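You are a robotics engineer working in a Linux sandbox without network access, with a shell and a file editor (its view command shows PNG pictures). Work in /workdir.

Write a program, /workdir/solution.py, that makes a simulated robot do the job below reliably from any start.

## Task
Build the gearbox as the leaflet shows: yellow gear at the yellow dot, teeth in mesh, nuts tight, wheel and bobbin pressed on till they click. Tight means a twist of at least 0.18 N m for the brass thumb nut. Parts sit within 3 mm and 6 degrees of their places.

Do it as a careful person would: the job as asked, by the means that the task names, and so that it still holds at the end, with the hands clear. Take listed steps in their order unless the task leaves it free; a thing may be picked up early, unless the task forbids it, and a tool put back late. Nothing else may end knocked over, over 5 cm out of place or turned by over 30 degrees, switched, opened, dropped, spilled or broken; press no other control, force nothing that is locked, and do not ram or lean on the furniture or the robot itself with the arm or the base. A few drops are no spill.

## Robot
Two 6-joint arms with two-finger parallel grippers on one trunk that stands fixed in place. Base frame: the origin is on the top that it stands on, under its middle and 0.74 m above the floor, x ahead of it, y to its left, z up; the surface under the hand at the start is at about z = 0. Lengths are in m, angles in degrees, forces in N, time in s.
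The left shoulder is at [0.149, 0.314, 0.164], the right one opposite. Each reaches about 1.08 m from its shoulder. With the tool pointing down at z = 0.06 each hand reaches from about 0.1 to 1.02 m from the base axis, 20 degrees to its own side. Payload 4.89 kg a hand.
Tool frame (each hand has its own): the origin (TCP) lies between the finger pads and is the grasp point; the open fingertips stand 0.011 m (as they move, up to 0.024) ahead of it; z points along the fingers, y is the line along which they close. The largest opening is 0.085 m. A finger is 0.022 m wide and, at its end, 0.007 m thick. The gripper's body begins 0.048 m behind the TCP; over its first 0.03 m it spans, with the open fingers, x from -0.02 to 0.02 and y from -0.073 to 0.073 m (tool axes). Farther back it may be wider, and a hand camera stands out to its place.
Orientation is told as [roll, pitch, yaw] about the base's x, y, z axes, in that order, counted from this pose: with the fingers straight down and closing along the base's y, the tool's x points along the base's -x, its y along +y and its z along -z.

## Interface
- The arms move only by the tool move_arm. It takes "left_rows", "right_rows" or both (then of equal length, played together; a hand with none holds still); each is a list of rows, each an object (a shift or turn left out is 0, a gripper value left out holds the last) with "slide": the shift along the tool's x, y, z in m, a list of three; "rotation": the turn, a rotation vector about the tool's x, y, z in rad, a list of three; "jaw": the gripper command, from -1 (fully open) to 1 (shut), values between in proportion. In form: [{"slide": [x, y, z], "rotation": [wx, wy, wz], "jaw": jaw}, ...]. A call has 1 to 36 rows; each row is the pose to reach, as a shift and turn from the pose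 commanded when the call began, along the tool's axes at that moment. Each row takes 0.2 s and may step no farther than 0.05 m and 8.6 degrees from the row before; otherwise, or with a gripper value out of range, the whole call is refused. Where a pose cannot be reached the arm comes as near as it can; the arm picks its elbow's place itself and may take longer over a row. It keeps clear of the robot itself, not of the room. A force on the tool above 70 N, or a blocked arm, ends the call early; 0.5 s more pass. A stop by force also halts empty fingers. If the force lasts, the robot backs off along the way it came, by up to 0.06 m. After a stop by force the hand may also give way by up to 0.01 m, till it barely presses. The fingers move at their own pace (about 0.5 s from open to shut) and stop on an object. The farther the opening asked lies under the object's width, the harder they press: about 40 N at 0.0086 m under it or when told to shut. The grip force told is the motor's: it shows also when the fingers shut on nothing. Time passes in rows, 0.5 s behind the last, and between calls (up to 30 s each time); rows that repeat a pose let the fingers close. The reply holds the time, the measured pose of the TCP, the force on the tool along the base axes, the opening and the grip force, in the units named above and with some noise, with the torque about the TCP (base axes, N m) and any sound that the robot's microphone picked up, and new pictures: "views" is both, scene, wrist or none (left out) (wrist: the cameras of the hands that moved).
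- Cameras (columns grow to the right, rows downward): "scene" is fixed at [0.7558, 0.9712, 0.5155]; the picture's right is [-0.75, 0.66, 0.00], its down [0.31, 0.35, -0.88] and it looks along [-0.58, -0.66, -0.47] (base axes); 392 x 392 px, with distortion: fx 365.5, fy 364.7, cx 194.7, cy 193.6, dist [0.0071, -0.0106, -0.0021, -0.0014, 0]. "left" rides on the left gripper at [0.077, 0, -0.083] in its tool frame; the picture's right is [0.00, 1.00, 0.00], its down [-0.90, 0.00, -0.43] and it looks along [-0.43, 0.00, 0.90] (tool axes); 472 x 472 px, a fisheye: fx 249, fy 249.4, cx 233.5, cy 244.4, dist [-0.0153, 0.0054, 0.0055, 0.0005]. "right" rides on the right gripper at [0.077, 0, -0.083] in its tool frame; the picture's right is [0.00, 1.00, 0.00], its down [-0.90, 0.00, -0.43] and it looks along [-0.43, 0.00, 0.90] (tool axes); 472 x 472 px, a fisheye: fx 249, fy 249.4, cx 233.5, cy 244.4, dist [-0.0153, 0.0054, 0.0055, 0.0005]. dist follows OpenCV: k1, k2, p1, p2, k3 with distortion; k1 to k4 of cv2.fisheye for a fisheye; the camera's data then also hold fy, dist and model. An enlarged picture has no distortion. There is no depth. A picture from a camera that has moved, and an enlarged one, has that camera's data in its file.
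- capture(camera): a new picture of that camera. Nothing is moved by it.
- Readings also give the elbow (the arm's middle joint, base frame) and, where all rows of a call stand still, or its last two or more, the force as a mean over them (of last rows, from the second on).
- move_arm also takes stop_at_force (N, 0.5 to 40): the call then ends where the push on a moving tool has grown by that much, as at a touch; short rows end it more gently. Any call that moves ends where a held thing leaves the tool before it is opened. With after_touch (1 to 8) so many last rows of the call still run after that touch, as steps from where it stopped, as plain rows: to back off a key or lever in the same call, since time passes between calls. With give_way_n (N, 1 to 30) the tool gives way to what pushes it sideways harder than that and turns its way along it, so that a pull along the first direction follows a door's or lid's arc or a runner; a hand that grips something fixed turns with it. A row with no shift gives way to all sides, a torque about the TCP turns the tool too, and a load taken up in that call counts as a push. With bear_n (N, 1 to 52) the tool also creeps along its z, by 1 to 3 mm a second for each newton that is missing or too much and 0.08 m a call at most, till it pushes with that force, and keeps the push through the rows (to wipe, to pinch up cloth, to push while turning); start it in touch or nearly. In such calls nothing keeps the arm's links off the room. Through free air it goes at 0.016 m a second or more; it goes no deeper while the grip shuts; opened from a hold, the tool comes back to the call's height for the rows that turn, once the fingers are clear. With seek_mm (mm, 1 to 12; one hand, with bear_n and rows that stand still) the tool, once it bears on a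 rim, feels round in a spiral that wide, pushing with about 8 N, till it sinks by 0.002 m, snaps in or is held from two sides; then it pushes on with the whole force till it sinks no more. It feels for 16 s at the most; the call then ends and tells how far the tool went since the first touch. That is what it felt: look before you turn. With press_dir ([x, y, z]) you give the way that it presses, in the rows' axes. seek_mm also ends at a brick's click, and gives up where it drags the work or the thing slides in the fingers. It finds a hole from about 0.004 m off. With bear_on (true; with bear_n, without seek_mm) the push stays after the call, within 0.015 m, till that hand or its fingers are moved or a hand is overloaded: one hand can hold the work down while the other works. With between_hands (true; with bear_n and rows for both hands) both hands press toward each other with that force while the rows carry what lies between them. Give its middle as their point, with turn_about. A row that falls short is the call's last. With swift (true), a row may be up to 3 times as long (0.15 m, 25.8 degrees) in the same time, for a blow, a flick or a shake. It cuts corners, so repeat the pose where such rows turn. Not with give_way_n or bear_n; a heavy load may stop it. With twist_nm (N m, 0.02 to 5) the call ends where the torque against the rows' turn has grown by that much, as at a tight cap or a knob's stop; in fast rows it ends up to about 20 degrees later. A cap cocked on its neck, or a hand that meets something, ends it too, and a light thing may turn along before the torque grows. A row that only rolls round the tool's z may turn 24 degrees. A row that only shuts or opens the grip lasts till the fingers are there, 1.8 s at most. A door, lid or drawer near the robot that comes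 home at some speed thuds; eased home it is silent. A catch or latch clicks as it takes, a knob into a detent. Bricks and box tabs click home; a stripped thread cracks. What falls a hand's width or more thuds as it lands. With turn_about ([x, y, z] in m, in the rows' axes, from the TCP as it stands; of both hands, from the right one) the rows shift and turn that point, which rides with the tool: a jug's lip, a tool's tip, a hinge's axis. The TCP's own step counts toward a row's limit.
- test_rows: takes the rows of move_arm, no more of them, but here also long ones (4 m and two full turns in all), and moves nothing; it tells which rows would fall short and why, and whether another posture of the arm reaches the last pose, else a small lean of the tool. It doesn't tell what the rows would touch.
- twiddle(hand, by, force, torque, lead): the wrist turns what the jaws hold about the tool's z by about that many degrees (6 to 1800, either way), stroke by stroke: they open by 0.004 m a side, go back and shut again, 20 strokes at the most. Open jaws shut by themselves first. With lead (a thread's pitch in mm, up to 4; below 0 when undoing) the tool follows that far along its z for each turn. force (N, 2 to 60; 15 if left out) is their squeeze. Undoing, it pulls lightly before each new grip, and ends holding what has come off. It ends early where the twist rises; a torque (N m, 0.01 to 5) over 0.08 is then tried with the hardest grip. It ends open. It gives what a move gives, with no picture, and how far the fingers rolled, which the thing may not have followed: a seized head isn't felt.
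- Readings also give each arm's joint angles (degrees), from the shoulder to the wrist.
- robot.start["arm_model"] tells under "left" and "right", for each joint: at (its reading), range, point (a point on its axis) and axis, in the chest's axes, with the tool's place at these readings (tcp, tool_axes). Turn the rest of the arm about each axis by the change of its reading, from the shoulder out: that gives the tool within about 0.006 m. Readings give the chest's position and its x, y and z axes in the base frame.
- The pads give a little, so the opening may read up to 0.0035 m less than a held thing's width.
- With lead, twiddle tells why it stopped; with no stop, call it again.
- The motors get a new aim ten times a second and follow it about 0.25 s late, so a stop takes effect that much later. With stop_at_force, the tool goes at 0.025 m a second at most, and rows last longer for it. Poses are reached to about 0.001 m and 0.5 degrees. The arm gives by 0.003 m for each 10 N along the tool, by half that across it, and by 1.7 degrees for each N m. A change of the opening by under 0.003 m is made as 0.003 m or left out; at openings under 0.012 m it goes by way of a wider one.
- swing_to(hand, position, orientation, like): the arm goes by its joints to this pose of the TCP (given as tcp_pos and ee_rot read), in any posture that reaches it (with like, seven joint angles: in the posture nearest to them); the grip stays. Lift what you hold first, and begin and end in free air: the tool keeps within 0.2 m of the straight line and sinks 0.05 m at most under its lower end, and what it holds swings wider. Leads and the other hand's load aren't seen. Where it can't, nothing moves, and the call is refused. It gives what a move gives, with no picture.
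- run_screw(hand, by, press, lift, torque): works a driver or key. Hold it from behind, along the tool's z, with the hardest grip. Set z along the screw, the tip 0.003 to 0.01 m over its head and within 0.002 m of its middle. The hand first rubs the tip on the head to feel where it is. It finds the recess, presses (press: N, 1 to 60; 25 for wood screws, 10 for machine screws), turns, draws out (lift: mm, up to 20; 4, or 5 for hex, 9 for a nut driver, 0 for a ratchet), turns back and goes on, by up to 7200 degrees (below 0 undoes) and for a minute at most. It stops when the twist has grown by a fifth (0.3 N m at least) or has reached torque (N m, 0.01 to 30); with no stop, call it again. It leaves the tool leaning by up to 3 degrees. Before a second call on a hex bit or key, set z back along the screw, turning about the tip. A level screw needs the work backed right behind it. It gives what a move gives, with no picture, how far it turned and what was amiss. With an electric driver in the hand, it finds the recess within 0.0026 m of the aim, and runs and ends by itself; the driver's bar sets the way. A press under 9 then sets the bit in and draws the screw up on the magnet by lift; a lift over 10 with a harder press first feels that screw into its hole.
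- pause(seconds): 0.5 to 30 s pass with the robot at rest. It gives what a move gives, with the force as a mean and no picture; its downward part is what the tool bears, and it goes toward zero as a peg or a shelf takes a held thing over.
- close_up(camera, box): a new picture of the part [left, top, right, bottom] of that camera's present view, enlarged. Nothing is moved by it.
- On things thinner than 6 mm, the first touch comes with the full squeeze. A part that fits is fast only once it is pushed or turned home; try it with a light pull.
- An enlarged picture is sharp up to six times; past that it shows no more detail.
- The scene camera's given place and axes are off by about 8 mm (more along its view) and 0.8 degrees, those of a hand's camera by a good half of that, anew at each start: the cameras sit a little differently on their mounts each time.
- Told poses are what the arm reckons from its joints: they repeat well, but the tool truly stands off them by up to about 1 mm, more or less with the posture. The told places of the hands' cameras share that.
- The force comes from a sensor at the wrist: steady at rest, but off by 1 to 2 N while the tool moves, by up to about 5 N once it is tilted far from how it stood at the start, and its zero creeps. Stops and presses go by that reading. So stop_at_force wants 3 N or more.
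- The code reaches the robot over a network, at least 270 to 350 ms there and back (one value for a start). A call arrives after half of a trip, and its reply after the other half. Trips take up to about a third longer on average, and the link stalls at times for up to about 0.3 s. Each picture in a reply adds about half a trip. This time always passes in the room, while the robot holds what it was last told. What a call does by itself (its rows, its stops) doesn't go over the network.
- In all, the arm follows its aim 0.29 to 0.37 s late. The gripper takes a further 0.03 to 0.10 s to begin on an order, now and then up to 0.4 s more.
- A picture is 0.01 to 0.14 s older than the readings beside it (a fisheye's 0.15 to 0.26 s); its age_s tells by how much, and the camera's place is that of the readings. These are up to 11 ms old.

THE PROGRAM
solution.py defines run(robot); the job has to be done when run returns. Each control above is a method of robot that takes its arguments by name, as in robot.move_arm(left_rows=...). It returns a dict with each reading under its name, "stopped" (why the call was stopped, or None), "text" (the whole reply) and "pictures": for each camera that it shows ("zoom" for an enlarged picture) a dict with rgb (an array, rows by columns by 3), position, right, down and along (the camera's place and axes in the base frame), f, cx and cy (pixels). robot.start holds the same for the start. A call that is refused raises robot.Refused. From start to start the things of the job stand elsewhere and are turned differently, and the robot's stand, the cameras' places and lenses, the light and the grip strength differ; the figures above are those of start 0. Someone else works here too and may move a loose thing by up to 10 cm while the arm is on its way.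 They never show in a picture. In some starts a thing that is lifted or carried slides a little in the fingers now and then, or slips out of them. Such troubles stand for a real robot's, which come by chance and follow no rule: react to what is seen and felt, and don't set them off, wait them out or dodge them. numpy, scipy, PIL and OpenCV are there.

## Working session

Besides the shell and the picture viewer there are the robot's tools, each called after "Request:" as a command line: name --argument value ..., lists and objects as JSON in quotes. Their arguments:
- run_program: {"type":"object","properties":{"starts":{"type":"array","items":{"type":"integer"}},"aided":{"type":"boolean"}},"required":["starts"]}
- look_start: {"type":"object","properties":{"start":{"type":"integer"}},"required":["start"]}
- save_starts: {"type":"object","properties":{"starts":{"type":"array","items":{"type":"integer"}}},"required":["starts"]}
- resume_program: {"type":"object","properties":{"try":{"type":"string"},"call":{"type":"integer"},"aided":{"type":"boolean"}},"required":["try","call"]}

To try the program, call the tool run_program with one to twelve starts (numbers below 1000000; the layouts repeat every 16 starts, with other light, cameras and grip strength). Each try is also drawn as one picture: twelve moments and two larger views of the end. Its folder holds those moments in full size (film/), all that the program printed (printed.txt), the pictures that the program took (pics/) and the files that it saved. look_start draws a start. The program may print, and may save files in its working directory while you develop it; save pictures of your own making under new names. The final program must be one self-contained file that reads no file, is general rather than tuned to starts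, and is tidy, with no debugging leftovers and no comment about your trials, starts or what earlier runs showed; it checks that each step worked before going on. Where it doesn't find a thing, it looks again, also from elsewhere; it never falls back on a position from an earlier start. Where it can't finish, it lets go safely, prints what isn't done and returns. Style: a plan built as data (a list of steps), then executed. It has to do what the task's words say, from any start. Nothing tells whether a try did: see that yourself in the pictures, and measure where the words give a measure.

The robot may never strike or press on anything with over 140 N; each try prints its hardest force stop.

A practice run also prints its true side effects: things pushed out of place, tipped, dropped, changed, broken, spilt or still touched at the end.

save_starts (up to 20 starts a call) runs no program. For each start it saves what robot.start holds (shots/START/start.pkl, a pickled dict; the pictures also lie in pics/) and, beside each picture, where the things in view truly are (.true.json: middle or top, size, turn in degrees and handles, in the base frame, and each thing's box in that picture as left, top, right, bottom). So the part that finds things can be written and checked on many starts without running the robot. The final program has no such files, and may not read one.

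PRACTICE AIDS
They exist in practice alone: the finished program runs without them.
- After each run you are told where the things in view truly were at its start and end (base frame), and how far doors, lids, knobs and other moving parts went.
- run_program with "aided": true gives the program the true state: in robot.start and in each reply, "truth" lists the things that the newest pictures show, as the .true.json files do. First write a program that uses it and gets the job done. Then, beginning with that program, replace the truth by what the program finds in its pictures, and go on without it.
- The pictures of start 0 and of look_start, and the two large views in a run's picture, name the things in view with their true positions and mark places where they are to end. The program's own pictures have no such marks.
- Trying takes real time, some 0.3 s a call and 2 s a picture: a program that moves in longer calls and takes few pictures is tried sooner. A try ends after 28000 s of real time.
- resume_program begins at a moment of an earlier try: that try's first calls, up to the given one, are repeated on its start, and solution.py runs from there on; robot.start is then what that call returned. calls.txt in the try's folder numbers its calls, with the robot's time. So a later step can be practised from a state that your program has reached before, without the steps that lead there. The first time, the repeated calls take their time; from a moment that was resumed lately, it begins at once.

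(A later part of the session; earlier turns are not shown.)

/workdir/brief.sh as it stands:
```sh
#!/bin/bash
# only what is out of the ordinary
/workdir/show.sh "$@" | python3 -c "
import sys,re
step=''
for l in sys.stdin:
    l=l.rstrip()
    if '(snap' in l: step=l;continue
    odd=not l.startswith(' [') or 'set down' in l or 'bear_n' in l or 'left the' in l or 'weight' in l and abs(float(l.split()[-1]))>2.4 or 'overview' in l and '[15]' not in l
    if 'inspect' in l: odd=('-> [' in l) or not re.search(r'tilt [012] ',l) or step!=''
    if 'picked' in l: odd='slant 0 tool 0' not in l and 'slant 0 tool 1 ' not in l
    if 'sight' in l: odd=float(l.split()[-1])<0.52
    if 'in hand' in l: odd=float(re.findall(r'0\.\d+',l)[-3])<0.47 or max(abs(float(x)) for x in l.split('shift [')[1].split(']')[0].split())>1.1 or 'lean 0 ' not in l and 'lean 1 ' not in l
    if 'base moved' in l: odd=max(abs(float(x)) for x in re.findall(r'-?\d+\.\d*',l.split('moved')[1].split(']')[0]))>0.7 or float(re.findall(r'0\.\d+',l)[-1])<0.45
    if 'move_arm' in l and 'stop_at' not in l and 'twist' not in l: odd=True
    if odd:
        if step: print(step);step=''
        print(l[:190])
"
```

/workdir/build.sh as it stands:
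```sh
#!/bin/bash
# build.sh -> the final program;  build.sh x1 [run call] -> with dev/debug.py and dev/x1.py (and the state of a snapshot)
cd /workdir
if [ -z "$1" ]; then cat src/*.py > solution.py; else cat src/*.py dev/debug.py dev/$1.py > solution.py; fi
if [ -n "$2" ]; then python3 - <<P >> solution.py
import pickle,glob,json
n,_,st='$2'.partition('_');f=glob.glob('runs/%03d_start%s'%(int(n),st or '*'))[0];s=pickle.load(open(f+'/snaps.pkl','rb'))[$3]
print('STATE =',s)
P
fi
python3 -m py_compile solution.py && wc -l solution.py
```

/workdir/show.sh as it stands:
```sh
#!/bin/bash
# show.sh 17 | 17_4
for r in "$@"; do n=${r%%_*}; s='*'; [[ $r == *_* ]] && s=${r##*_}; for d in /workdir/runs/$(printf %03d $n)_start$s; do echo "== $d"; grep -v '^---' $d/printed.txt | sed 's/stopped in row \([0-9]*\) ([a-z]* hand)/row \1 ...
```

```bash
cd /workdir && ls runs | tr '\n' ' '; ls runs/022_start69; grep -h -E "^[a-z].*: " runs/0{17,18,19,20,21,22}_*/printed.txt | sed 's/^[^:]*: //' | sort | uniq -c | sort -rn | head -20; grep -l "no longer" runs/0{17,18,19,20,21,22}_*/printed.txt
```

```text
002_start8 003_start13 004_start13 005_start13 006_start13 007_start13 008_start8 009_start8 010_start8 011_start8 012_start8 013_start8 014_start8 015_start8 016_start8 017_start13 017_start2 017_start4 018_start18 018_start20 018_start24 019_start19 019_start25 019_start26 019_start30 019_start36 019_start45 020_start13 021_start48 021_start53 021_start54 021_start55 021_start57 021_start61 021_start62 022_start65 022_start67 022_start69 022_start74 022_start75 022_start76 022_start79 023_start13 023_start19 023_start2 023_start25 023_start4 023_start8 024_start25 025_start19 026_start19 027_start13 027_start20 027_start26 027_start8 calls.txt
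film
film.png
log.pkl
pics
printed.txt
snaps.pkl
solution.py
      8 the white spacer lies where the hand cannot take it
      8 no good grip on the white spacer was found
      8 no good grip on the brass thumb nut was found
      7 the camera cannot be brought to where it is needed
      6 the brass thumb nut came to no rest
      5 there is no free way to where the hand is needed
      5 the fingers met something on their way to the white spacer
      3 the brass thumb nut slipped out of the fingers
      2 the white spacer is no longer where it was seen
      2 the steel axle does not go on
      2 the brass thumb nut is not in its place
      2 the black hand wheel is not in its place
      1 the teal bridge bar slipped out of the fingers
      1 the teal bridge bar is no longer where it was seen
      1 the steel axle slipped out of the fingers
      1 the steel axle is not in its place
      1 the steel axle is no longer where it was seen
      1 the steel axle came to no rest
      1 the small yellow gear slipped out of the fingers
      1 the small yellow gear is no longer where it was seen
runs/019_start19/printed.txt
runs/019_start30/printed.txt
runs/021_start54/printed.txt
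runs/022_start76/printed.txt
```

```bash
cd /workdir && for r in 19_19 19_30 21_54 22_76; do ./show.sh $r | grep -B3 -A9 "no longer" | cut -c1-170; echo; done
```

```text
 [99] lowered [-0.1 -0.5 -0. ]
 [102] sight [ 0.1 -0.4 -0.3] spin -0 support 0.78
middle axle (snap 102, t 244)
middle axle: the steel axle is no longer where it was seen
 [112] inspect [212. -78.] steel axle -> steel axle [212.1 -78.3 44.1] tilt 0 [0.45, 0.43, 0.6]
 [118] picked steel axle slant 0 tool 0 middle [-0.6 0.2 32.5] gap 9.9
 [120] in hand: tool 0 lean 0 shift [ 0.2 -0.1 -0. ] turn [ 0.2 -0.1 -0. ] [0.61]
 [123] sight [-0.1 -0. 14.6] spin 0 support 0.41
 [124] move_arm {'bear_n': 13} {'stopped': None} gap 9.9 tool [-7.7 1. 46.3]
middle axle: the steel axle came to no rest
 [126] weight -5.6
 [133] base moved [ 0.6 0.3 -0.1] [0.46, 0.46]
 [133] set down

 [220] lowered [ 0.3 0.3 -0.7]
 [223] sight [ 0.5 -0.1 -0.8] spin 0 support 0.88
blue gear on the middle axle (snap 223, t 538)
blue gear on the middle axle: the blue double gear is no longer where it was seen
 [231] inspect [ 463. -349.] blue double gear -> blue double gear [ 458.5 -351.2 26.9] tilt 0 [0.62]
 [237] picked blue double gear slant 0 tool 0 middle [-0.1 -0.3 23.1] gap 33.7
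 [239] in hand: tool 0 lean 1 shift [-0.4 0.2 -0.4] turn [ 0. -1.1 0. ] [0.56]
 [241] lowered [ 0.7 0.3 -0.3]
 [244] sight [0.9 0.2 0.4] spin 0 support 0.61
red gear in mesh on the far axle (snap 244, t 579)
red gear in mesh on the far axle: the large red gear is no longer where it was seen
 [252] inspect [ 503. -518.] large red gear -> large red gear [ 502.2 -520.8 31.1] tilt 15 [0.5, 0.6]
 [258] picked large red gear slant 0 tool 15 middle [ 0.5 0.2 25.8] gap 17.2
 [260] in hand: tool 0 lean 1 shift [-0.4 -0.4 -0.3] turn [ 0.1 -0.9 -0.2] [0.55]
 [262] lowered [0.5 0.7 0.4]
 [265] sight [0.6 0.6 1.4] spin 0 support 0.64
yellow gear in mesh at the yellow dot (snap 265, t 628)
yellow gear in mesh at the yellow dot: the small yellow gear is no longer where it was seen
 [273] inspect [ 166. -138.] small yellow gear -> small yellow gear [ 161.7 -139.8 44.4] tilt 0 [0.64]
 [279] picked small yellow gear slant 0 tool 0 middle [-0. 0.2 30.1] gap 17.2
 [281] in hand: tool 0 lean 0 shift [ 0.1 -0.2 0. ] turn [-0. -0.1 0. ] [0.62]
 [283] lowered [0.3 0.2 0.6]
 [286] sight [ 0.2 -0.1 1.2] spin 0 support 0.71
spacer on the blue gear (snap 286, t 667)
spacer on the blue gear: the white spacer is no longer where it was seen
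 [294] inspect [ 23. -139.] white spacer -> white spacer [ 18.8 -141.7 19.9] tilt 0 [0.77]
 [300] picked white spacer slant 0 tool 0 middle [-0.3 0.3 21.1] gap 18.0
 [302] in hand: tool 0 lean 1 shift [-0.6 -0.3 0.2] turn [-0. -0.8 0. ] [0.74]
 [304] lowered [ 0.6 0.2 -0.7]
 [307] sight [ 0.8 0.1 -0.4] spin 0 support 0.90
bridge bar on the posts (snap 307, t 706)
bridge bar on the posts: the teal bridge bar is no longer where it was seen
 [315] inspect [ 342. -209.] teal bridge bar -> teal bridge bar [ 338.4 -210.4 29.9] tilt 0 [0.82]
 [321] picked teal bridge bar slant 0 tool 0 middle [ 0. 0.1 16.6] gap 31.9
 [323] in hand: tool 0 lean 0 shift [ 0. -0.4 0.1] turn [-0.1 -0.1 0. ] [0.6]
 [325] lowered [ 0.3 0.5 -0.1]
 [328] sight [-0. 0.4 0.1] spin 0 support 0.70
nut tight at the yellow dot (snap 328, t 750)
nut tight at the yellow dot: the brass thumb nut is no longer where it was seen
 [336] inspect [ 117. -198.] brass thumb nut -> brass thumb nut [ 112.6 -199.7 21.9] tilt 0 [0.77]
 [342] picked brass thumb nut slant 10 tool 10 middle [-6.6 0.1 19.8] gap 26.0
 [342] set down
 [345] in hand: tool 10 lean 0 shift [-0. -0.1 0.2] turn [0. 0.1 0. ] [0.71]
 [352] inspect [ -75. -172.] brass thumb nut -> brass thumb nut [ -74.3 -172.1 7.9] tilt 0 [0.64]
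 [358] picked brass thumb nut slant 0 tool 0 middle [ 0.4 0.1 19.4] gap 25.5
 [360] in hand: tool 0 lean 0 shift [-0.2 -0.1 0.1] turn [-0. -0.1 -0. ] [0.69]
 [362] lowered [ 0.1 -0.7 -0.1]
 [365] sight [-0.1 -0.2 4.8] spin 0 support 0.69

 [126] lowered [0.5 1. 0.1]
 [129] sight [0.2 0.9 0.1] spin -0 support 0.76
spacer on the far axle (snap 129, t 320)
spacer on the far axle: the white spacer is no longer where it was seen
 [137] inspect [ 331. -516.] white spacer -> [0.02, 0.02]
 [137] overview (20, 90)
 [152] inspect [ 300. -477.] white spacer -> white spacer [ 301.2 -474. 5.8] tilt 0 [0.94]
 [158] picked white spacer slant 5 tool 5 middle [-6.3 -0.3 21. ] gap 17.5
 [160] in hand: tool 5 lean 1 shift [-0.3 0.4 0.1] turn [-0.1 -0.6 0. ] [0.73, 0.74, 0.73]
 [162] lowered [ 0.1 0.5 -0.1]
 [165] sight [-0.1 0.7 -0.1] spin 0 support 0.90
blue gear on the middle axle (snap 165, t 400)
 [171] picked blue double gear slant 0 tool 0 middle [ 0.5 0.3 22.4] gap 33.5

 [407] base moved [-0.2 0.1 0. ] [0.52, 0.52]
 [408] sight [-0.1 -0.2 0.5] spin -0 support 0.74
bobbin clicked onto the red gear (snap 408, t 1490)
bobbin clicked onto the red gear: the green bobbin is no longer where it was seen
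 [416] inspect [ 539. -399.] green bobbin -> [0.0, 0.0]
 [416] overview (20, 90)
 [430] inspect [ 505. -435.] green bobbin -> green bobbin [ 504.6 -435.5 29. ] tilt 0 [0.76]
 [436] picked green bobbin slant 0 tool 0 middle [ 0.2 -0.2 9.3] gap 36.3
 [438] in hand: tool 0 lean 0 shift [-0.1 0.3 0. ] turn [0.1 0.1 0. ] [0.63, 0.63, 0.57]
 [440] lowered [ 0.5 0.4 -0.3]
 [443] sight [0.3 0.3 1.4] spin -0 support 0.72
 [446] move_arm {'stop_at_force': 16} {'stopped': "row 13: force"} gap 0.0 tool [ 37.5 1.2 103.8]
 [447] move_arm {'stop_at_force': 28} {'stopped': "row 10: force", 'heard': 'snap'} gap 0.0 tool [ 38. 0.8 102.6]
```

```bash
cd /workdir && ./build.sh x0
```

```text
1827 solution.py
```

Request:
run_program --starts '[81,80,86,87,89,92,94,95]'

```text
start 81: the program ran to its end; ended at 1077 s after 363 calls; force stops 0; side effects: none; picture: runs/028_start81/film.png
truly, at the start (base frame, m): steel axle middle [0.552, 0.417, 0.048], turned -135.0 degrees; steel axle middle [0.52, 0.385, 0.048], turned -135.0 degrees; steel axle middle [0.488, 0.354, 0.048], turned -135.0 degrees; small yellow gear middle [0.428, 0.4, 0.044], turned -135.0 degrees; blue double gear middle [0.231, 0.055, 0.027], turned -140.0 degrees; white spacer middle [0.083, 0.261, 0.006], turned 25.0 degrees; white spacer middle [0.442, 0.578, 0.006], turned 36.0 degrees; large red gear middle [0.085, 0.066, 0.038], turned 36.0 degrees; teal bridge bar middle [0.357, 0.223, 0.03], turned -135.0 degrees; brass thumb nut middle [0.349, 0.534, 0.008], turned -128.0 degrees; brass thumb nut middle [0.123, 0.228, 0.022], turned -12.0 degrees; black hand wheel middle [0.488, 0.46, 0.023], turned -135.0 degrees; green bobbin middle [0.166, 0.025, 0.029], turned -135.0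 degrees; gearbox leaflet middle [0.464, 0.059, 0.133], turned -134.0 degrees; gearbox kit board middle [0.308, 0.272, 0.015], turned -135.0 degrees; gearbox base middle [0.283, 0.297, 0.052], turned -135.0 degrees
truly, at the end (base frame, m): steel axle middle [0.256, 0.271, 0.048], turned -149.0 degrees; steel axle middle [0.288, 0.302, 0.048], turned -132.0 degrees; small yellow gear middle [0.32, 0.334, 0.06], turned -136.0 degrees; blue double gear middle [0.288, 0.303, 0.043], turned -63.0 degrees; white spacer middle [0.256, 0.271, 0.036], turned 159.0 degrees; white spacer middle [0.288, 0.303, 0.062], turned -26.0 degrees; large red gear middle [0.257, 0.271, 0.066], turned 46.0 degrees; teal bridge bar middle [0.283, 0.297, 0.073], turned -135.0 degrees; brass thumb nut middle [0.354, 0.367, 0.085], turned -107.0 degrees; brass thumb nut middle [0.212, 0.227, 0.085], turned -86.0 degrees; black hand wheel middle [0.32, 0.334, 0.088], turned -165.0 degrees; green bobbin middle [0.257, 0.271, 0.094], turned -135.0 degrees; gearbox base middle [0.283, 0.297, 0.052], turned -135.0 degrees; gearbox kit board middle [0.307, 0.272, 0.015], turned -135.0 degrees
-----------------------------------------------------------------------------------------------------------------------------------------------------------------------------------------------------------------------------------------------------------------------------------------------------------------------------------------------------------------------------------------------------------------------------------------------------------------------------------------------------------------------------------------------------------------------------------------------------------------------------------------------------------------------------------------------------------------------------------------------------------------------------------------------------------------------------------------------------------------------------------------------------------------------------------------------------------------------------------------------------------------------------------------------------------------------------------------------------------------------------------------------------------------------------------------------------------------------------------------------------------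----------------------------------------------------------------------------------------------------------------------------------------------------------------------------------------------------------------------------------------------------------------------------------------------------------------------------------------------------------------------------------------------------------------------------------------------------------------------------------------------------------------------------------------------------------------------------------------------------------------------------------------------------------------------------------------------------------------------------------------------------------------------------------------------------------------------------------------------------------------------------------------------------------------------------------------------------------------------------------------------------------------------------------------------------------------------------------------------------------------------------------------------------------------------------------------------------------------------------------------------------------------------------------------------------------------------------------------

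start 80: the simulator could not run this start; take another

start 86: the program ran to its end; ended at 1044 s after 320 calls; force stops 0; side effects: none; picture: runs/028_start86/film.png
truly, at the start (base frame, m): steel axle middle [0.148, -0.014, 0.048], turned -45.0 degrees; steel axle middle [0.18, -0.046, 0.048], turned -45.0 degrees; steel axle middle [0.212, -0.078, 0.048], turned -45.0 degrees; small yellow gear middle [0.166, -0.138, 0.044], turned -45.0 degrees; blue double gear middle [0.463, -0.35, 0.027], turned -45.0 degrees; white spacer middle [0.331, -0.516, 0.006], turned 173.0 degrees; white spacer middle [0.061, -0.163, 0.02], turned -1.0 degrees; large red gear middle [0.468, -0.454, 0.038], turned -45.0 degrees; teal bridge bar middle [0.343, -0.209, 0.03], turned -45.0 degrees; brass thumb nut middle [0.107, -0.207, 0.022], turned 13.0 degrees; brass thumb nut middle [0.38, -0.476, 0.022], turned 106.0 degrees; black hand wheel middle [0.106, -0.078, 0.023], turned -45.0 degrees; green bobbin middle [0.541, -0.399, 0.029], turned -45.0 degrees; gearbox leaflet middle [0.451, -0.068, 0.133], turned -43.0 degrees; gearbox kit board middle [0.293, -0.258, 0.015], turned -45.0 degrees; gearbox base middle [0.269, -0.283, 0.052], turned -45.0 degrees
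truly, at the end (base frame, m): steel axle middle [0.232, -0.246, 0.048], turned -31.0 degrees; steel axle middle [0.296, -0.31, 0.048], turned -91.0 degrees; steel axle middle [0.264, -0.278, 0.048], turned -77.0 degrees; small yellow gear middle [0.232, -0.246, 0.06], turned -80.0 degrees; blue double gear middle [0.264, -0.278, 0.043], turned -46.0 degrees; white spacer middle [0.296, -0.31, 0.036], turned -167.0 degrees; white spacer middle [0.264, -0.278, 0.062], turned -77.0 degrees; large red gear middle [0.296, -0.31, 0.066], turned -27.0 degrees; teal bridge bar middle [0.269, -0.283, 0.073], turned -45.0 degrees; brass thumb nut middle [0.198, -0.212, 0.085], turned -36.0 degrees; brass thumb nut middle [0.34, -0.354, 0.085], turned 106.0 degrees; black hand wheel middle [0.232, -0.246, 0.088], turned -75.0 degrees; green bobbin middle [0.296, -0.31, 0.094], turned -45.0 degrees; gearbox base middle [0.269, -0.283, 0.052], turned -45.0 degrees
-------------------------------------------------------------------------------------------------------------------------------------------------------------------------------------------------------------------------------------------------------------------------------------------------------------------------------------------------------------------------------------------------------------------------------------------------------------------------------------------------------------------------------------------------------------------------------------------------------------------------------------------------------------------------------------------------------------------------------------------------------------------------------------------------------------------------------------------------------------------------------------------------------------------------------------------------------------------------------------------------------------------------------------------------------------------------------------------------------------------------------------------------------------------------------------------------------------------------------------------------------------------------------------------------------------------------------------------------------------------------------------------------------------------------------------------------------------------------------------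--------------------------------------------------------------------------------------------------------------------------------------------------------------------------------------------------------------------------------------------------------------------------------------------------------------------------------------------------------------------------------------------------------------------------------------------------------------------------------------------------------------------------------------------------------------------------------------------------------------------------------------------------------------------------------------------------------------------------------------------------------------------------------------------------------------------------------------------------------------------------------------------------------------------------------------------------------------------------------------------------------------------------------------------------------------------------------------------------------------

start 87: the program ran to its end; ended at 1022 s after 343 calls; force stops 0; side effects: none; picture: runs/028_start87/film.png
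truly, at the start (base frame, m): steel axle middle [0.148, -0.014, 0.048], turned -45.0 degrees; steel axle middle [0.18, -0.046, 0.048], turned -45.0 degrees; steel axle middle [0.212, -0.078, 0.048], turned -45.0 degrees; small yellow gear middle [0.166, -0.138, 0.044], turned -45.0 degrees; blue double gear middle [0.463, -0.35, 0.027], turned -45.0 degrees; white spacer middle [0.381, -0.416, 0.02], turned -9.0 degrees; white spacer middle [0.042, -0.132, 0.02], turned -157.0 degrees; large red gear middle [0.44, -0.475, 0.038], turned -145.0 degrees; teal bridge bar middle [0.343, -0.209, 0.03], turned -45.0 degrees; brass thumb nut middle [0.07, -0.189, 0.022], turned 70.0 degrees; brass thumb nut middle [0.382, -0.517, 0.012], turned -163.0 degrees; black hand wheel middle [0.106, -0.078, 0.023], turned -45.0 degrees; green bobbin middle [0.541, -0.399, 0.029], turned -45.0 degrees; gearbox leaflet middle [0.394, 0.001, 0.133], turned -36.0 degrees; gearbox kit board middle [0.294, -0.258, 0.015], turned -45.0 degrees; gearbox base middle [0.269, -0.283, 0.052], turned -45.0 degrees
truly, at the end (base frame, m): steel axle middle [0.232, -0.245, 0.048], turned -104.0 degrees; steel axle middle [0.295, -0.309, 0.048], turned -90.0 degrees; steel axle middle [0.264, -0.277, 0.048], turned -77.0 degrees; small yellow gear middle [0.232, -0.245, 0.06], turned -81.0 degrees; blue double gear middle [0.263, -0.277, 0.043], turned -45.0 degrees; white spacer middle [0.295, -0.309, 0.036], turned 7.0 degrees; white spacer middle [0.263, -0.277, 0.062], turned -173.0 degrees; large red gear middle [0.295, -0.309, 0.066], turned -117.0 degrees; teal bridge bar middle [0.269, -0.282, 0.073], turned -45.0 degrees; brass thumb nut middle [0.198, -0.212, 0.085], turned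 4.0 degrees; brass thumb nut middle [0.339, -0.354, 0.085], turned -58.0 degrees; black hand wheel middle [0.232, -0.245, 0.088], turned -75.0 degrees; green bobbin middle [0.295, -0.309, 0.094], turned -45.0 degrees; gearbox base middle [0.269, -0.283, 0.052], turned -45.0 degrees
----------------------------------------------------------------------------------------------------------------------------------------------------------------------------------------------------------------------------------------------------------------------------------------------------------------------------------------------------------------------------------------------------------------------------------------------------------------------------------------------------------------------------------------------------------------------------------------------------------------------------------------------------------------------------------------------------------------------------------------------------------------------------------------------------------------------------------------------------------------------------------------------------------------------------------------------------------------------------------------------------------------------------------------------------------------------------------------------------------------------------------------------------------------------------------------------------------------------------------------------------------------------------------------------------------------------------------------------------------------------------------------------------------------------------------------------------------------------------------------------------------------------------------------------------------------------------------------------------------------------------------------------------------------------------------------------------------------------------------------------------------------------------------------------------------------------------------------------------------------------------------------------------------------------------------------------------------------------------------------------------------------------------------------------------------------------------------------------------------------------------------------------------------------------------------------------------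-----------------------------------------------------------------------------------------------------------------------------------------------------------------------------------------------------------------------------------------------------------------------------------------------------------------------------------------------------------------------------------------------

start 89: the program ran to its end; ended at 1005 s after 331 calls; force stops 0; side effects: none; picture: runs/028_start89/film.png
truly, at the start (base frame, m): steel axle middle [0.552, 0.417, 0.048], turned -135.0 degrees; steel axle middle [0.52, 0.385, 0.048], turned -135.0 degrees; steel axle middle [0.488, 0.354, 0.048], turned -135.0 degrees; small yellow gear middle [0.428, 0.4, 0.044], turned -135.0 degrees; blue double gear middle [0.216, 0.103, 0.027], turned -135.0 degrees; white spacer middle [0.1, 0.262, 0.006], turned -169.0 degrees; white spacer middle [0.431, 0.582, 0.006], turned -78.0 degrees; large red gear middle [0.112, 0.098, 0.038], turned -135.0 degrees; teal bridge bar middle [0.357, 0.223, 0.03], turned -135.0 degrees; brass thumb nut middle [0.397, 0.435, 0.022], turned 91.0 degrees; brass thumb nut middle [0.057, 0.194, 0.01], turned -103.0 degrees; black hand wheel middle [0.488, 0.46, 0.023], turned -135.0 degrees; green bobbin middle [0.166, 0.025, 0.029], turned -135.0 degrees; gearbox leaflet middle [0.421, 0.029, 0.133], turned -138.0 degrees; gearbox kit board middle [0.308, 0.272, 0.015], turned -135.0 degrees; gearbox base middle [0.283, 0.297, 0.052], turned -135.0 degrees
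truly, at the end (base frame, m): steel axle middle [0.256, 0.27, 0.048], turned -150.0 degrees; steel axle middle [0.288, 0.302, 0.048], turned -135.0 degrees; small yellow gear middle [0.32, 0.334, 0.06], turned -171.0 degrees; blue double gear middle [0.288, 0.302, 0.043], turned -135.0 degrees; white spacer middle [0.256, 0.27, 0.036], turned 146.0 degrees; white spacer middle [0.288, 0.302, 0.062], turned -138.0 degrees; large red gear middle [0.256, 0.27, 0.066], turned -81.0 degrees; teal bridge bar middle [0.283, 0.297, 0.073], turned -135.0 degrees; brass thumb nut middle [0.354, 0.367, 0.085], turned 47.0 degrees; brass thumb nut middle [0.212, 0.226, 0.085], turned -5.0 degrees; black hand wheel middle [0.32, 0.334, 0.088], turned -165.0 degrees; green bobbin middle [0.256, 0.27, 0.094], turned -135.0 degrees; gearbox base middle [0.283, 0.297, 0.052], turned -135.0 degrees; gearbox kit board middle [0.308, 0.272, 0.015], turned -135.0 degrees
--------------------------------------------------------------------------------------------------------------------------------------------------------------------------------------------------------------------------------------------------------------------------------------------------------------------------------------------------------------------------------------------------------------------------------------------------------------------------------------------------------------------------------------------------------------------------------------------------------------------------------------------------------------------------------------------------------------------------------------------------------------------------------------------------------------------------------------------------------------------------------------------------------------------------------------------------------------------------------------------------------------------------------------------------------------------------------------------------------------------------------------------------------------------------------------------------------------------------------------------------------------------------------------------------------------------------------------------------------------------------------------------------------------------------------------------------------------------------------------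-------------------------------------------------------------------------------------------------------------------------------------------------------------------------------------------------------------------------------------------------------------------------------------------------------------------------------------------------------------------------------------------------------------------------------------------------------------------------------------------------------------------------------------------------------------------------------------------------------------------------------------------------------------------------------------------------------------------------------------------------------------------------------------------------------------------------------------------------------------------------------------------------------------------------------------------------------------------------------------------------------------------------------------------------------------------------------------------------------------

start 92: the program ran to its end; ended at 1070 s after 351 calls; force stops 0; side effects: none; picture: runs/028_start92/film.png
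truly, at the start (base frame, m): steel axle middle [0.148, -0.014, 0.048], turned -45.0 degrees; steel axle middle [0.18, -0.046, 0.048], turned -45.0 degrees; steel axle middle [0.212, -0.078, 0.048], turned -45.0 degrees; small yellow gear middle [0.166, -0.138, 0.044], turned -45.0 degrees; blue double gear middle [0.463, -0.35, 0.027], turned -45.0 degrees; white spacer middle [0.368, -0.515, 0.006], turned 38.0 degrees; white spacer middle [0.058, -0.126, 0.02], turned -45.0 degrees; large red gear middle [0.511, -0.519, 0.03], turned 23.0 degrees; teal bridge bar middle [0.343, -0.209, 0.03], turned -45.0 degrees; brass thumb nut middle [0.101, -0.17, 0.022], turned 26.0 degrees; brass thumb nut middle [0.381, -0.457, 0.022], turned -166.0 degrees; black hand wheel middle [0.106, -0.078, 0.023], turned -45.0 degrees; green bobbin middle [0.541, -0.399, 0.029], turned -45.0 degrees; gearbox leaflet middle [0.497, -0.083, 0.133], turned -43.0 degrees; gearbox kit board middle [0.293, -0.258, 0.015], turned -45.0 degrees; gearbox base middle [0.269, -0.283, 0.052], turned -45.0 degrees
truly, at the end (base frame, m): steel axle middle [0.286, -0.302, 0.048], turned -105.0 degrees; steel axle middle [0.254, -0.269, 0.048], turned -91.0 degrees; steel axle middle [0.223, -0.237, 0.048], turned 134.0 degrees; small yellow gear middle [0.223, -0.237, 0.06], turned -82.0 degrees; blue double gear middle [0.254, -0.27, 0.043], turned -45.0 degrees; white spacer middle [0.286, -0.302, 0.036], turned 128.0 degrees; large red gear middle [0.286, -0.302, 0.066], turned 26.0 degrees; teal bridge bar middle [0.26, -0.275, 0.073], turned -46.0 degrees; brass thumb nut middle [0.19, -0.203, 0.085], turned -42.0 degrees; brass thumb nut middle [0.33, -0.346, 0.085], turned 178.0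 degrees; black hand wheel middle [0.223, -0.237, 0.088], turned -90.0 degrees; green bobbin middle [0.286, -0.302, 0.094], turned -45.0 degrees; gearbox base middle [0.26, -0.275, 0.052], turned -46.0 degrees
------------------------------------------------------------------------------------------------------------------------------------------------------------------------------------------------------------------------------------------------------------------------------------------------------------------------------------------------------------------------------------------------------------------------------------------------------------------------------------------------------------------------------------------------------------------------------------------------------------------------------------------------------------------------------------------------------------------------------------------------------------------------------------------------------------------------------------------------------------------------------------------------------------------------------------------------------------------------------------------------------------------------------------------------------------------------------------------------------------------------------------------------------------------------------------------------------------------------------------------------------------------------------------------------------------------------------------------------------------------------------------------------------------------------------------------------------------------------------------------------------------------------------------------------------------------------------------------------------------------------------------------------------------------------------------------------------------------------------------------------------------------------------------------------------------------------------------------------------------------------------------------------------------------------------------------------------------------------------------------------------------------------------------------------------------------------------------------------------------------------------------------------------------------------------------------------------------------------------------------------------------------------------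---------------------------------------------------------------------------------------------------------------------------------------------------------------------------------------------------------------------------------------------------------------------------------------------------------------------

start 94: the program ran to its end; ended at 905 s after 309 calls; force stops 1, the hardest at 90 N; side effects: none; picture: runs/028_start94/film.png
truly, at the start (base frame, m): steel axle middle [0.148, -0.014, 0.048], turned -45.0 degrees; steel axle middle [0.18, -0.046, 0.048], turned -45.0 degrees; steel axle middle [0.212, -0.078, 0.048], turned -45.0 degrees; small yellow gear middle [0.166, -0.138, 0.044], turned -45.0 degrees; blue double gear middle [0.463, -0.35, 0.027], turned -45.0 degrees; white spacer middle [0.365, -0.519, 0.006], turned -9.0 degrees; white spacer middle [0.023, -0.139, 0.02], turned -175.0 degrees; large red gear middle [0.503, -0.519, 0.031], turned 48.0 degrees; teal bridge bar middle [0.343, -0.209, 0.03], turned -45.0 degrees; brass thumb nut middle [0.117, -0.198, 0.022], turned 122.0 degrees; brass thumb nut middle [0.305, -0.49, 0.008], turned 158.0 degrees; black hand wheel middle [0.106, -0.078, 0.023], turned -45.0 degrees; green bobbin middle [0.541, -0.399, 0.029], turned -45.0 degrees; gearbox leaflet middle [0.442, -0.022, 0.133], turned -45.0 degrees; gearbox kit board middle [0.293, -0.258, 0.015], turned -45.0 degrees; gearbox base middle [0.269, -0.283, 0.052], turned -45.0 degrees
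truly, at the end (base frame, m): steel axle middle [0.265, -0.57, 0.03], turned -175.0 degrees; steel axle middle [0.159, -0.007, 0.048], turned -39.0 degrees; steel axle middle [0.193, -0.037, 0.048], turned -39.0 degrees; small yellow gear middle [0.151, -0.102, 0.044], turned -43.0 degrees; blue double gear middle [0.458, -0.3, 0.027], turned -43.0 degrees; white spacer middle [0.365, -0.519, 0.006], turned -9.0 degrees; white spacer middle [0.007, -0.108, 0.02], turned -174.0 degrees; large red gear middle [0.495, -0.511, 0.024], turned 47.0 degrees; teal bridge bar middle [0.328, -0.166, 0.03], turned -43.0 degrees; brass thumb nut middle [0.104, -0.164, 0.022], turned 124.0 degrees; brass thumb nut middle [0.305, -0.49, 0.008], turned 158.0 degrees; black hand wheel middle [0.089, -0.046, 0.023], turned -42.0 degrees; green bobbin middle [0.537, -0.348, 0.029], turned -42.0 degrees
---------------------------------------------------------------------------------------------------------------------------------------------------------------------------------------------------------------------------------------------------------------------------------------------------------------------------------------------------------------------------------------------------------------------------------------------------------------------------------------------------------------------------------------------------------------------------------------------------------------------------------------------------------------------------------------------------------------------------------------------------------------------------------------------------------------------------------------------------------------------------------------------------------------------------------------------------------------------------------------------------------------------------------------------------------------------------------------------------------------------------------------------------------------------------------------------------------------------------------------------------------------------------------------------------------------------------------------------------------------------------------------------------------------------------------------------------------------------------------------------------------------------------------------------------------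------------------------------------------------------------------------------------------------------------------------------------------------------------------------------------------------------------------------------------------------------------------------------------------------------------------------------------------------------------------------------------------------------------------------------------------------------------------------------------------------------------------------------------------------------------------------------------------------------------------------------------------------------------------------------------------------------------------------------------------------------------------------------------------------------------------------------------------------------------------------------------------------------------------------------------------------------------------------------------------------------------------------------------------

start 95: the program ran to its end; ended at 1107 s after 355 calls; force stops 0; side effects: none; picture: runs/028_start95/film.png
truly, at the start (base frame, m): steel axle middle [0.148, -0.014, 0.048], turned -45.0 degrees; steel axle middle [0.18, -0.046, 0.048], turned -45.0 degrees; steel axle middle [0.212, -0.078, 0.048], turned -45.0 degrees; small yellow gear middle [0.166, -0.138, 0.044], turned -45.0 degrees; blue double gear middle [0.463, -0.35, 0.027], turned -45.0 degrees; white spacer middle [0.308, -0.506, 0.006], turned 13.0 degrees; white spacer middle [0.059, -0.127, 0.02], turned -18.0 degrees; large red gear middle [0.51, -0.477, 0.038], turned 174.0 degrees; teal bridge bar middle [0.343, -0.209, 0.03], turned -45.0 degrees; brass thumb nut middle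 [0.05, -0.188, 0.01], turned -155.0 degrees; brass thumb nut middle [0.385, -0.458, 0.022], turned -10.0 degrees; black hand wheel middle [0.106, -0.078, 0.023], turned -45.0 degrees; green bobbin middle [0.541, -0.399, 0.029], turned -45.0 degrees; gearbox leaflet middle [0.494, -0.086, 0.133], turned -44.0 degrees; gearbox base middle [0.269, -0.283, 0.052], turned -45.0 degrees; gearbox kit board middle [0.294, -0.258, 0.015], turned -45.0 degrees
truly, at the end (base frame, m): steel axle middle [0.294, -0.31, 0.048], turned -105.0 degrees; steel axle middle [0.262, -0.278, 0.048], turned -90.0 degrees; steel axle middle [0.23, -0.246, 0.048], turned -122.0 degrees; small yellow gear middle [0.23, -0.246, 0.06], turned -67.0 degrees; blue double gear middle [0.262, -0.278, 0.043], turned -53.0 degrees; white spacer middle [0.294, -0.31, 0.036], turned 60.0 degrees; white spacer middle [0.262, -0.278, 0.062], turned -175.0 degrees; large red gear middle [0.294, -0.31, 0.066], turned -148.0 degrees; teal bridge bar middle [0.267, -0.283, 0.073], turned -45.0 degrees; brass thumb nut middle [0.338, -0.354, 0.085], turned 65.0 degrees; brass thumb nut middle [0.197, -0.212, 0.085], turned -3.0 degrees; black hand wheel middle [0.23, -0.246, 0.088], turned -103.0 degrees; green bobbin middle [0.294, -0.31, 0.094], turned -31.0 degrees; gearbox base middle [0.267, -0.283, 0.052], turned -45.0 degrees
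------------------------------------------------------------------------------------------------------------------------------------------------------------------------------------------------------------------------------------------------------------------------------------------------------------------------------------------------------------------------------------------------------------------------------------------------------------------------------------------------------------------------------------------------------------------------------------------------------------------------------------------------------------------------------------------------------------------------------------------------------------------------------------------------------------------------------------------------------------------------------------------------------------------------------------------------------------------------------------------------------------------------------------------------------------------------------------------------------------------------------------------------------------------------------------------------------------------------------------------------------------------------------------------------------------------------------------------------------------------------------------------------------------------------------------------------------------------------------------------------------------------------------------------------------------------------------------------------------------------------------------------------------------------------------------------------------------------------------------------------------------------------------------------------------------------------------------------------------------------------------------------------------------------------------------------------------------------------------------------------------------------------------------------------------------------------------------------------------------------------------------------------------------------------------------------------------------------------------------------------------------------------------------------------------------------------------------------------------------------------------------------------------------------------------------------------------------------------------------------------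---------------------------------------------------------------------------------------------------
```

```bash
cd /workdir && ./show.sh 28_94 | cut -c1-230
```

```text
== /workdir/runs/028_start94
 [15] base [ 268.7 -282.6 30.2 0. 0. -44.9] mount [ 78.6 -3.5 -82. -20.2 -19.8 87.8] 0.59
 [15] overview (20, 90)
 [29] inspect [ 344. -208.] teal bridge bar -> teal bridge bar [ 342.9 -208.1 29.8] tilt 0 [0.79]
 [33] inspect [ 500. -516.] large red gear -> large red gear [ 503.7 -518.3 31.5] tilt 16 [0.2, 0.65]
 [37] inspect [ 463. -351.] blue double gear -> blue double gear [ 463.5 -349.8 27.3] tilt 0 [0.64]
 [41] inspect [ 542. -397.] green bobbin -> green bobbin [ 541.3 -399.3 29. ] tilt 0 [0.79]
 [45] inspect [ 166. -138.] small yellow gear -> small yellow gear [ 166.3 -137.7 43.9] tilt 0 [0.7, 0.2]
 [49] inspect [ 117. -198.] brass thumb nut -> brass thumb nut [ 117.6 -197.7 21.8] tilt 0 [0.83]
 [53] inspect [ 306. -490.] brass thumb nut -> brass thumb nut [ 305.8 -490.4 8.1] tilt 180 [0.65]
 [58] inspect [148. -14.] steel axle -> steel axle [148.2 -14.1 48.7] tilt 0 [0.76]
 [62] inspect [180. -46.] steel axle -> steel axle [180. -45.6 47.9] tilt 0 [0.67]
 [66] inspect [212. -78.] steel axle -> steel axle [211.7 -77.4 48.5] tilt 0 [0.71]
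 [70] inspect [106. -76.] black hand wheel -> black hand wheel [105.8 -77.5 23. ] tilt 0 [0.72]
 [74] inspect [ 18. -143.] white spacer -> white spacer [ 23. -139.6 20. ] tilt 0 [0.88]
 [79] inspect [ 364. -520.] white spacer -> white spacer [ 365.1 -518.7 5.7] tilt 0 [0.85]
axle at the yellow dot (snap 79, t 192)
 [80] move_arm {} {'stopped': 'row 8: the force on the tool passed its limit at 90 N (the readings are from after the stop)', 'stops so far': '1, the hardest at 90 N'} gap 28.3 tool [56.1 10.1 87.3]
axle at the yellow dot: a move did not arrive (row 8: the force on the tool passed its limit at 90 N (the readings are from after the stop)
 [86] inspect [212. -77.] steel axle -> [0.11, 0.25]
 [90] inspect [ 317. -325.] steel axle -> [0.1, 0.22]
 [90] overview (20, 90)
 [104] inspect [212. -78.] steel axle -> [0.1, 0.16]
 [108] inspect [ 184. -174.] steel axle -> [0.22, 0.34]
 [117] inspect [129. 20.] steel axle -> steel axle [127.8 22.8 48.7] tilt 13 [0.16, 0.45, 0.12, 0.23, 0.16, 0.52]
 [122] weight 1.6
 [123] picked steel axle slant 0 tool 13 middle [-0. -0.6 32.7] gap 10.1
 [125] in hand: tool 0 lean 1 shift [ 0.1 1. -0. ] turn [-0.4 0.8 -0. ] [0.42, 0.44, 0.49]
 [128] sight [-0.2 -0.2 10.9] spin 0 support 0.26
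 [129] move_arm {'bear_n': 13} {'stopped': None, 'stops so far': '1, the hardest at 90 N'} gap 10.1 tool [-53.5 0.4 63.9]
 [131] move_arm {'bear_n': 9, 'seek_mm': 2.5} {'stopped': None, 'stops so far': '1, the hardest at 90 N'} gap 9.7 tool [-54.2 -1.8 62.2]
 [133] move_arm {'bear_n': 9, 'seek_mm': 5} {'stopped': None, 'stops so far': '1, the hardest at 90 N'} gap 9.7 tool [-48.9 -2.5 62. ]
axle at the yellow dot: the steel axle does not go on
 [141] base moved [ 0. 0. -0.] [0.04, 0.09]
 [141] set down
 [143] in hand: tool 0 lean 2 shift [ 1. -0.2 -0.1] turn [ 0.3 0.8 -0. ] [0.51, 0.54, 0.58]
 [150] inspect [ 265. -570.] steel axle -> steel axle [ 264.2 -571. 29.9] tilt 0 [0.71]
 [156] picked steel axle slant 0 tool 0 middle [-0.2 -0.1 31.9] gap 10.1
 [159] in hand: tool 0 lean 0 shift [ 0.2 0.3 -0. ] turn [-0.2 0.4 -0. ] [0.58, 0.58, 0.58]
 [162] sight [-0.2 -0.4 7.9] spin 0 support 0.36
 [163] move_arm {'bear_n': 13} {'stopped': None, 'stops so far': '1, the hardest at 90 N'} gap 10.1 tool [-52.2 0.6 61.6]
 [165] move_arm {'bear_n': 9, 'seek_mm': 2.5} {'stopped': None, 'stops so far': '1, the hardest at 90 N'} gap 10.1 tool [-52.7 1.3 61.3]
 [167] move_arm {'bear_n': 9, 'seek_mm': 5} {'stopped': None, 'stops so far': '1, the hardest at 90 N'} gap 10.1 tool [-47.5 -2.5 61.4]
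axle at the yellow dot: the steel axle does not go on
 [176] base moved [ 0. 0. -0.] [0.04, 0.08]
 [178] in hand: tool 1 lean 0 shift [-0.1 -0. -0.1] turn [0. 0.2 0. ] [0.59, 0.59, 0.6]
 [181] sight [-0.1 -0.2 0.5] spin 0 support 0.39
 [182] move_arm {'bear_n': 13} {'stopped': None, 'stops so far': '1, the hardest at 90 N'} gap 10.1 tool [-51.6 0.6 61.1]
 [184] move_arm {'bear_n': 9, 'seek_mm': 2.5} {'stopped': None, 'stops so far': '1, the hardest at 90 N'} gap 10.1 tool [-50.6 0.5 61.1]
 [186] move_arm {'bear_n': 9, 'seek_mm': 5} {'stopped': None, 'stops so far': '1, the hardest at 90 N'} gap 9.7 tool [-47.3 -3.5 61.1]
axle at the yellow dot: the steel axle does not go on
 [195] base moved [ 0. 0. -0.] [0.05, 0.09]
 [195] set down
 [197] in hand: tool 0 lean 1 shift [ 0. 0.1 -0.2] turn [0. 0.3 0. ] [0.49, 0.49, 0.49]
 [204] inspect [ 265. -569.] steel axle -> steel axle [ 264.8 -569.4 30. ] tilt 0 [0.69]
 [210] picked steel axle slant 0 tool 0 middle [ 0.2 -0.2 31.8] gap 9.7
 [213] in hand: tool 0 lean 0 shift [ 0.1 0.3 -0. ] turn [ 0.1 0.1 -0. ] [0.63, 0.64, 0.63]
 [216] sight [-0.1 -0.2 5.6] spin 0 support 0.41
 [217] move_arm {'bear_n': 13} {'stopped': None, 'stops so far': '1, the hardest at 90 N'} gap 9.7 tool [-52.3 0.6 61.6]
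 [219] move_arm {'bear_n': 9, 'seek_mm': 2.5} {'stopped': None, 'stops so far': '1, the hardest at 90 N'} gap 9.7 tool [-52.5 1.9 61.7]
 [221] move_arm {'bear_n': 9, 'seek_mm': 5} {'stopped': None, 'stops so far': '1, the hardest at 90 N'} gap 9.7 tool [-47. -2.4 61.4]
axle at the yellow dot: the steel axle does not go on
 [230] base moved [ 0. 0. -0.] [0.05, 0.08]
 [232] in hand: tool 0 lean 0 shift [-0.1 -0.1 -0.1] turn [ 0.1 -0. 0. ] [0.65, 0.65, 0.64]
 [235] sight [-0.1 -0.2 9.7] spin 0 support 0.45
 [236] move_arm {'bear_n': 13} {'stopped': None, 'stops so far': '1, the hardest at 90 N'} gap 9.7 tool [-52.4 0.4 61.6]
 [238] move_arm {'bear_n': 9, 'seek_mm': 2.5} {'stopped': None, 'stops so far': '1, the hardest at 90 N'} gap 9.7 tool [-50.6 0.6 61.5]
 [240] move_arm {'bear_n': 9, 'seek_mm': 5} {'stopped': None, 'stops so far': '1, the hardest at 90 N'} gap 9.7 tool [-47.7 -4. 61.5]
axle at the yellow dot: the steel axle does not go on
 [249] base moved [ 0. 0. -0.] [0.05, 0.18]
 [249] set down
 [251] in hand: tool 0 lean 1 shift [ 0. 0. -0.1] turn [ 0. 0.2 -0. ] [0.47, 0.47, 0.47]
 [258] inspect [ 265. -569.] steel axle -> steel axle [ 264.9 -569.3 30. ] tilt 0 [0.72]
 [264] picked steel axle slant 0 tool 0 middle [ 0. -0.1 32.1] gap 10.1
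 [267] in hand: tool 0 lean 1 shift [ 0.2 0.3 -0.1] turn [-0.2 0.3 -0. ] [0.65, 0.65, 0.65]
 [270] sight [-0.2 -0. 7. ] spin -0 support 0.42
 [271] move_arm {'bear_n': 13} {'stopped': None, 'stops so far': '1, the hardest at 90 N'} gap 9.7 tool [-52.3 0.7 61.8]
 [273] move_arm {'bear_n': 9, 'seek_mm': 2.5} {'stopped': None, 'stops so far': '1, the hardest at 90 N'} gap 9.7 tool [-52.7 1.4 61.8]
 [275] move_arm {'bear_n': 9, 'seek_mm': 5} {'stopped': None, 'stops so far': '1, the hardest at 90 N'} gap 9.7 tool [-54.7 -4.7 61.4]
axle at the yellow dot: the steel axle does not go on
 [284] base moved [ 0. 0. -0.] [0.05, 0.09]
 [286] in hand: tool 1 lean 0 shift [-0.1 -0.1 -0.1] turn [ 0.1 0.1 -0. ] [0.65, 0.66, 0.65]
 [289] sight [-0.2 0.1 7.6] spin -0 support 0.40
 [290] move_arm {'bear_n': 13} {'stopped': None, 'stops so far': '1, the hardest at 90 N'} gap 9.7 tool [-52.1 0.7 61.5]
 [292] move_arm {'bear_n': 9, 'seek_mm': 2.5} {'stopped': None, 'stops so far': '1, the hardest at 90 N'} gap 9.7 tool [-50.9 0.4 61.4]
 [294] move_arm {'bear_n': 9, 'seek_mm': 5} {'stopped': None, 'stops so far': '1, the hardest at 90 N'} gap 9.7 tool [-47.7 -3.5 61.4]
axle at the yellow dot: the steel axle does not go on
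Stopped: gave up after 8 tries
 [297] set down
 [299] in hand: tool 0 lean 1 shift [ 0.2 -0. -0.1] turn [0.1 0.5 0. ] [0.49, 0.49, 0.48]
 [306] inspect [ 265. -569.] steel axle -> steel axle [ 265.1 -569.4 29.6] tilt 0 [0.7]
Not done: axle at the yellow dot, middle axle, far axle, spacer on the far axle, blue gear on the middle axle, red gear in mesh on the far axle, yellow gear in mesh at the yellow dot, spacer on the blue gear, bridge bar on the pos
```

```bash
cd /workdir && ./brief.sh 28_92 28_81 28_86 28_87 28_89 28_95 | cut -c1-170
```

```text
== /workdir/runs/028_start92
 [33] inspect [ 507. -517.] large red gear -> large red gear [ 510.9 -519.1 30.3] tilt 15 [0.25, 0.62]
axle at the yellow dot (snap 78, t 205)
axle at the yellow dot: the steel axle is no longer where it was seen
 [98] sight [ 0.2 -0.4 9.7] spin -0 support 0.35
 [99] move_arm {'bear_n': 13} {'stopped': None} gap 10.1 tool [-52.2 0.2 61.8]
 [101] move_arm {'bear_n': 9, 'seek_mm': 2.5} {'stopped': None} gap 10.1 tool [-52.7 1.3 61.9]
 [103] move_arm {'bear_n': 9, 'seek_mm': 5} {'stopped': None} gap 10.1 tool [-54.1 -6.2 61.8]
axle at the yellow dot: the steel axle does not go on
 [111] base moved [-12.4 -0.7 -0.4] [0.19, 0.45]
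 [111] set down
red gear in mesh on the far axle (snap 186, t 460)
red gear in mesh on the far axle: the large red gear is no longer where it was seen
hand wheel clicked onto the yellow gear (snap 329, t 1020)
 [335] picked black hand wheel slant 5 tool 5 middle [-5.6 -0.6 17.5] gap 33.5
The gearbox is built.
== /workdir/runs/028_start81
 [54] inspect [350. 532.] brass thumb nut -> brass thumb nut [349.3 533.9 8.6] tilt 180 [0.72]
spacer on the far axle (snap 118, t 266)
 [125] picked white spacer slant 25 tool 25 middle [-5.9 -0.1 21.1] gap 17.7
red gear in mesh on the far axle (snap 146, t 329)
 [152] picked large red gear slant 10 tool 10 middle [ 5. -0. 22.6] gap 17.1
nut tight at the yellow dot (snap 198, t 435)
 [204] picked brass thumb nut slant 15 tool 15 middle [-6.3 -0.1 19.2] gap 25.5
 [204] set down
 [220] picked brass thumb nut slant 130 tool 50 middle [-4.1 -0.2 21. ] gap 24.9
 [220] set down
 [223] in hand: tool 40 lean 90 shift [0.4 0.4 0.1] turn [-0. 0.2 0. ] [0.72, 0.72, 0.67]
 [230] inspect [450. 640.] brass thumb nut -> brass thumb nut [450.8 643. 12.5] tilt 90 [0.34, 0.71]
 [236] picked brass thumb nut slant 55 tool 35 middle [ 1.7 -0.1 22.5] gap 26.1
 [236] set down
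 [239] in hand: tool 45 lean 10 shift [-0.3 0.3 -0.2] turn [ 0. 0. -0.] [0.79, 0.82, 0.81]
hand wheel clicked onto the yellow gear (snap 330, t 1007)
 [338] in hand: tool 0 lean 0 shift [-0.2 1.2 0.3] turn [-0. -0.2 0. ] [0.66, 0.67, 0.27]
 [341] sight [ 0.5 -0.2 13.1] spin 0 support 0.30
 [342] move_arm {'bear_n': 13} {'stopped': None} gap 33.6 tool [-52.9 0.5 76. ]
The gearbox is built.
== /workdir/runs/028_start86
 [69] inspect [ 335. -511.] black hand wheel -> [0.13, 0.22]
nut tight at the yellow dot (snap 199, t 499)
 [205] picked brass thumb nut slant 10 tool 10 middle [ 6.4 -1.2 18.6] gap 24.8
 [205] set down
 [208] in hand: tool 10 lean 0 shift [-0.2 1.3 0. ] turn [-0.2 -0.1 0. ] [0.8, 0.8, 0.8]
hand wheel clicked onto the yellow gear (snap 298, t 997)
The gearbox is built.
== /workdir/runs/028_start87
 [16] overview (20, 90)
 [50] inspect [ 381. -520.] brass thumb nut -> brass thumb nut [ 382.5 -516.3 12.9] tilt 63 [0.33, 0.69]
nut tight at the yellow dot (snap 197, t 436)
 [203] picked brass thumb nut slant 10 tool 10 middle [ 5.8 -0.2 18.9] gap 26.0
 [203] set down
far nut tight (snap 244, t 671)
 [251] picked brass thumb nut slant 30 tool 33 middle [-1. -0. 21.5] gap 26.0
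 [251] set down
 [253] in hand: tool 20 lean 10 shift [-0.3 0.5 0.2] turn [ 0. -0.2 0. ] [0.84, 0.86, 0.62]
 [266] picked brass thumb nut slant 0 tool 2 middle [-0.4 0.1 19.8] gap 25.6
hand wheel clicked onto the yellow gear (snap 311, t 954)
 [319] in hand: tool 0 lean 0 shift [-0.5 1.2 0.2] turn [ 0.1 -0.2 -0. ] [0.63, 0.64, 0.37]
 [322] sight [-0.5 -0.6 8.6] spin -0 support 0.36
 [323] move_arm {'bear_n': 13} {'stopped': None} gap 33.6 tool [-52.3 1. 75.4]
The gearbox is built.
== /workdir/runs/028_start89
 [17] overview (20, 90)
 [55] inspect [ 56. 195.] brass thumb nut -> brass thumb nut [ 57.3 193.8 10.3] tilt 44 [0.4, 0.74]
spacer on the far axle (snap 120, t 275)
 [126] picked white spacer slant 20 tool 20 middle [ 6.3 -0.3 20.9] gap 18.1
far nut tight (snap 231, t 650)
 [238] picked brass thumb nut slant 55 tool 11 middle [-5.2 -0.5 20.3] gap 25.9
 [238] set down
 [240] in hand: tool 45 lean 10 shift [ 0.4 0.7 -0.1] turn [0. 0.3 0. ] [0.79, 0.81, 0.81]
hand wheel clicked onto the yellow gear (snap 298, t 935)
 [310] move_arm {'bear_n': 13} {'stopped': None} gap 33.5 tool [-53.9 0.7 75.3]
The gearbox is built.
== /workdir/runs/028_start95
 [49] inspect [ 50. -189.] brass thumb nut -> brass thumb nut [ 50.4 -187.6 11.2] tilt 44 [0.32, 0.77]
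 [71] inspect [107. -76.] black hand wheel -> [0.38, 0.29]
 [75] inspect [ 310. -502.] black hand wheel -> [0.16, 0.18]
 [84] overview (-120, 0)
red gear in mesh on the far axle (snap 163, t 391)
 [171] in hand: tool 0 lean 0 shift [-0.2 1.2 -0.2] turn [ 0.1 -0.3 -0.1] [0.63, 0.63, 0.61]
far nut tight (snap 249, t 720)
 [255] picked brass thumb nut slant 50 tool 6 middle [-4.2 0.4 20.2] gap 25.9
 [255] set down
 [257] in hand: tool 40 lean 10 shift [-0.4 -0.3 0.2] turn [ 0. -0.1 0. ] [0.84, 0.85, 0.87]
bobbin clicked onto the red gear (snap 297, t 977)
 [309] move_arm {'bear_n': 13} {'stopped': None} gap 36.0 tool [38. 0.9 82.2]
 [311] move_arm {'bear_n': 9, 'seek_mm': 2.5} {'stopped': 'row 6: it sank and bears again, or is held from two sides'} gap 36.0 tool [35.4 -2.5 75.3]
 [320] base moved [-1.9 -1.8 0.2] [0.62, 0.63]
hand wheel clicked onto the yellow gear (snap 329, t 1050)
 [340] sight [-0.6 -0.5 7.3] spin -0 support 0.43
 [341] move_arm {'bear_n': 13} {'stopped': None} gap 33.9 tool [-52.2 1. 76. ]
The gearbox is built.
```

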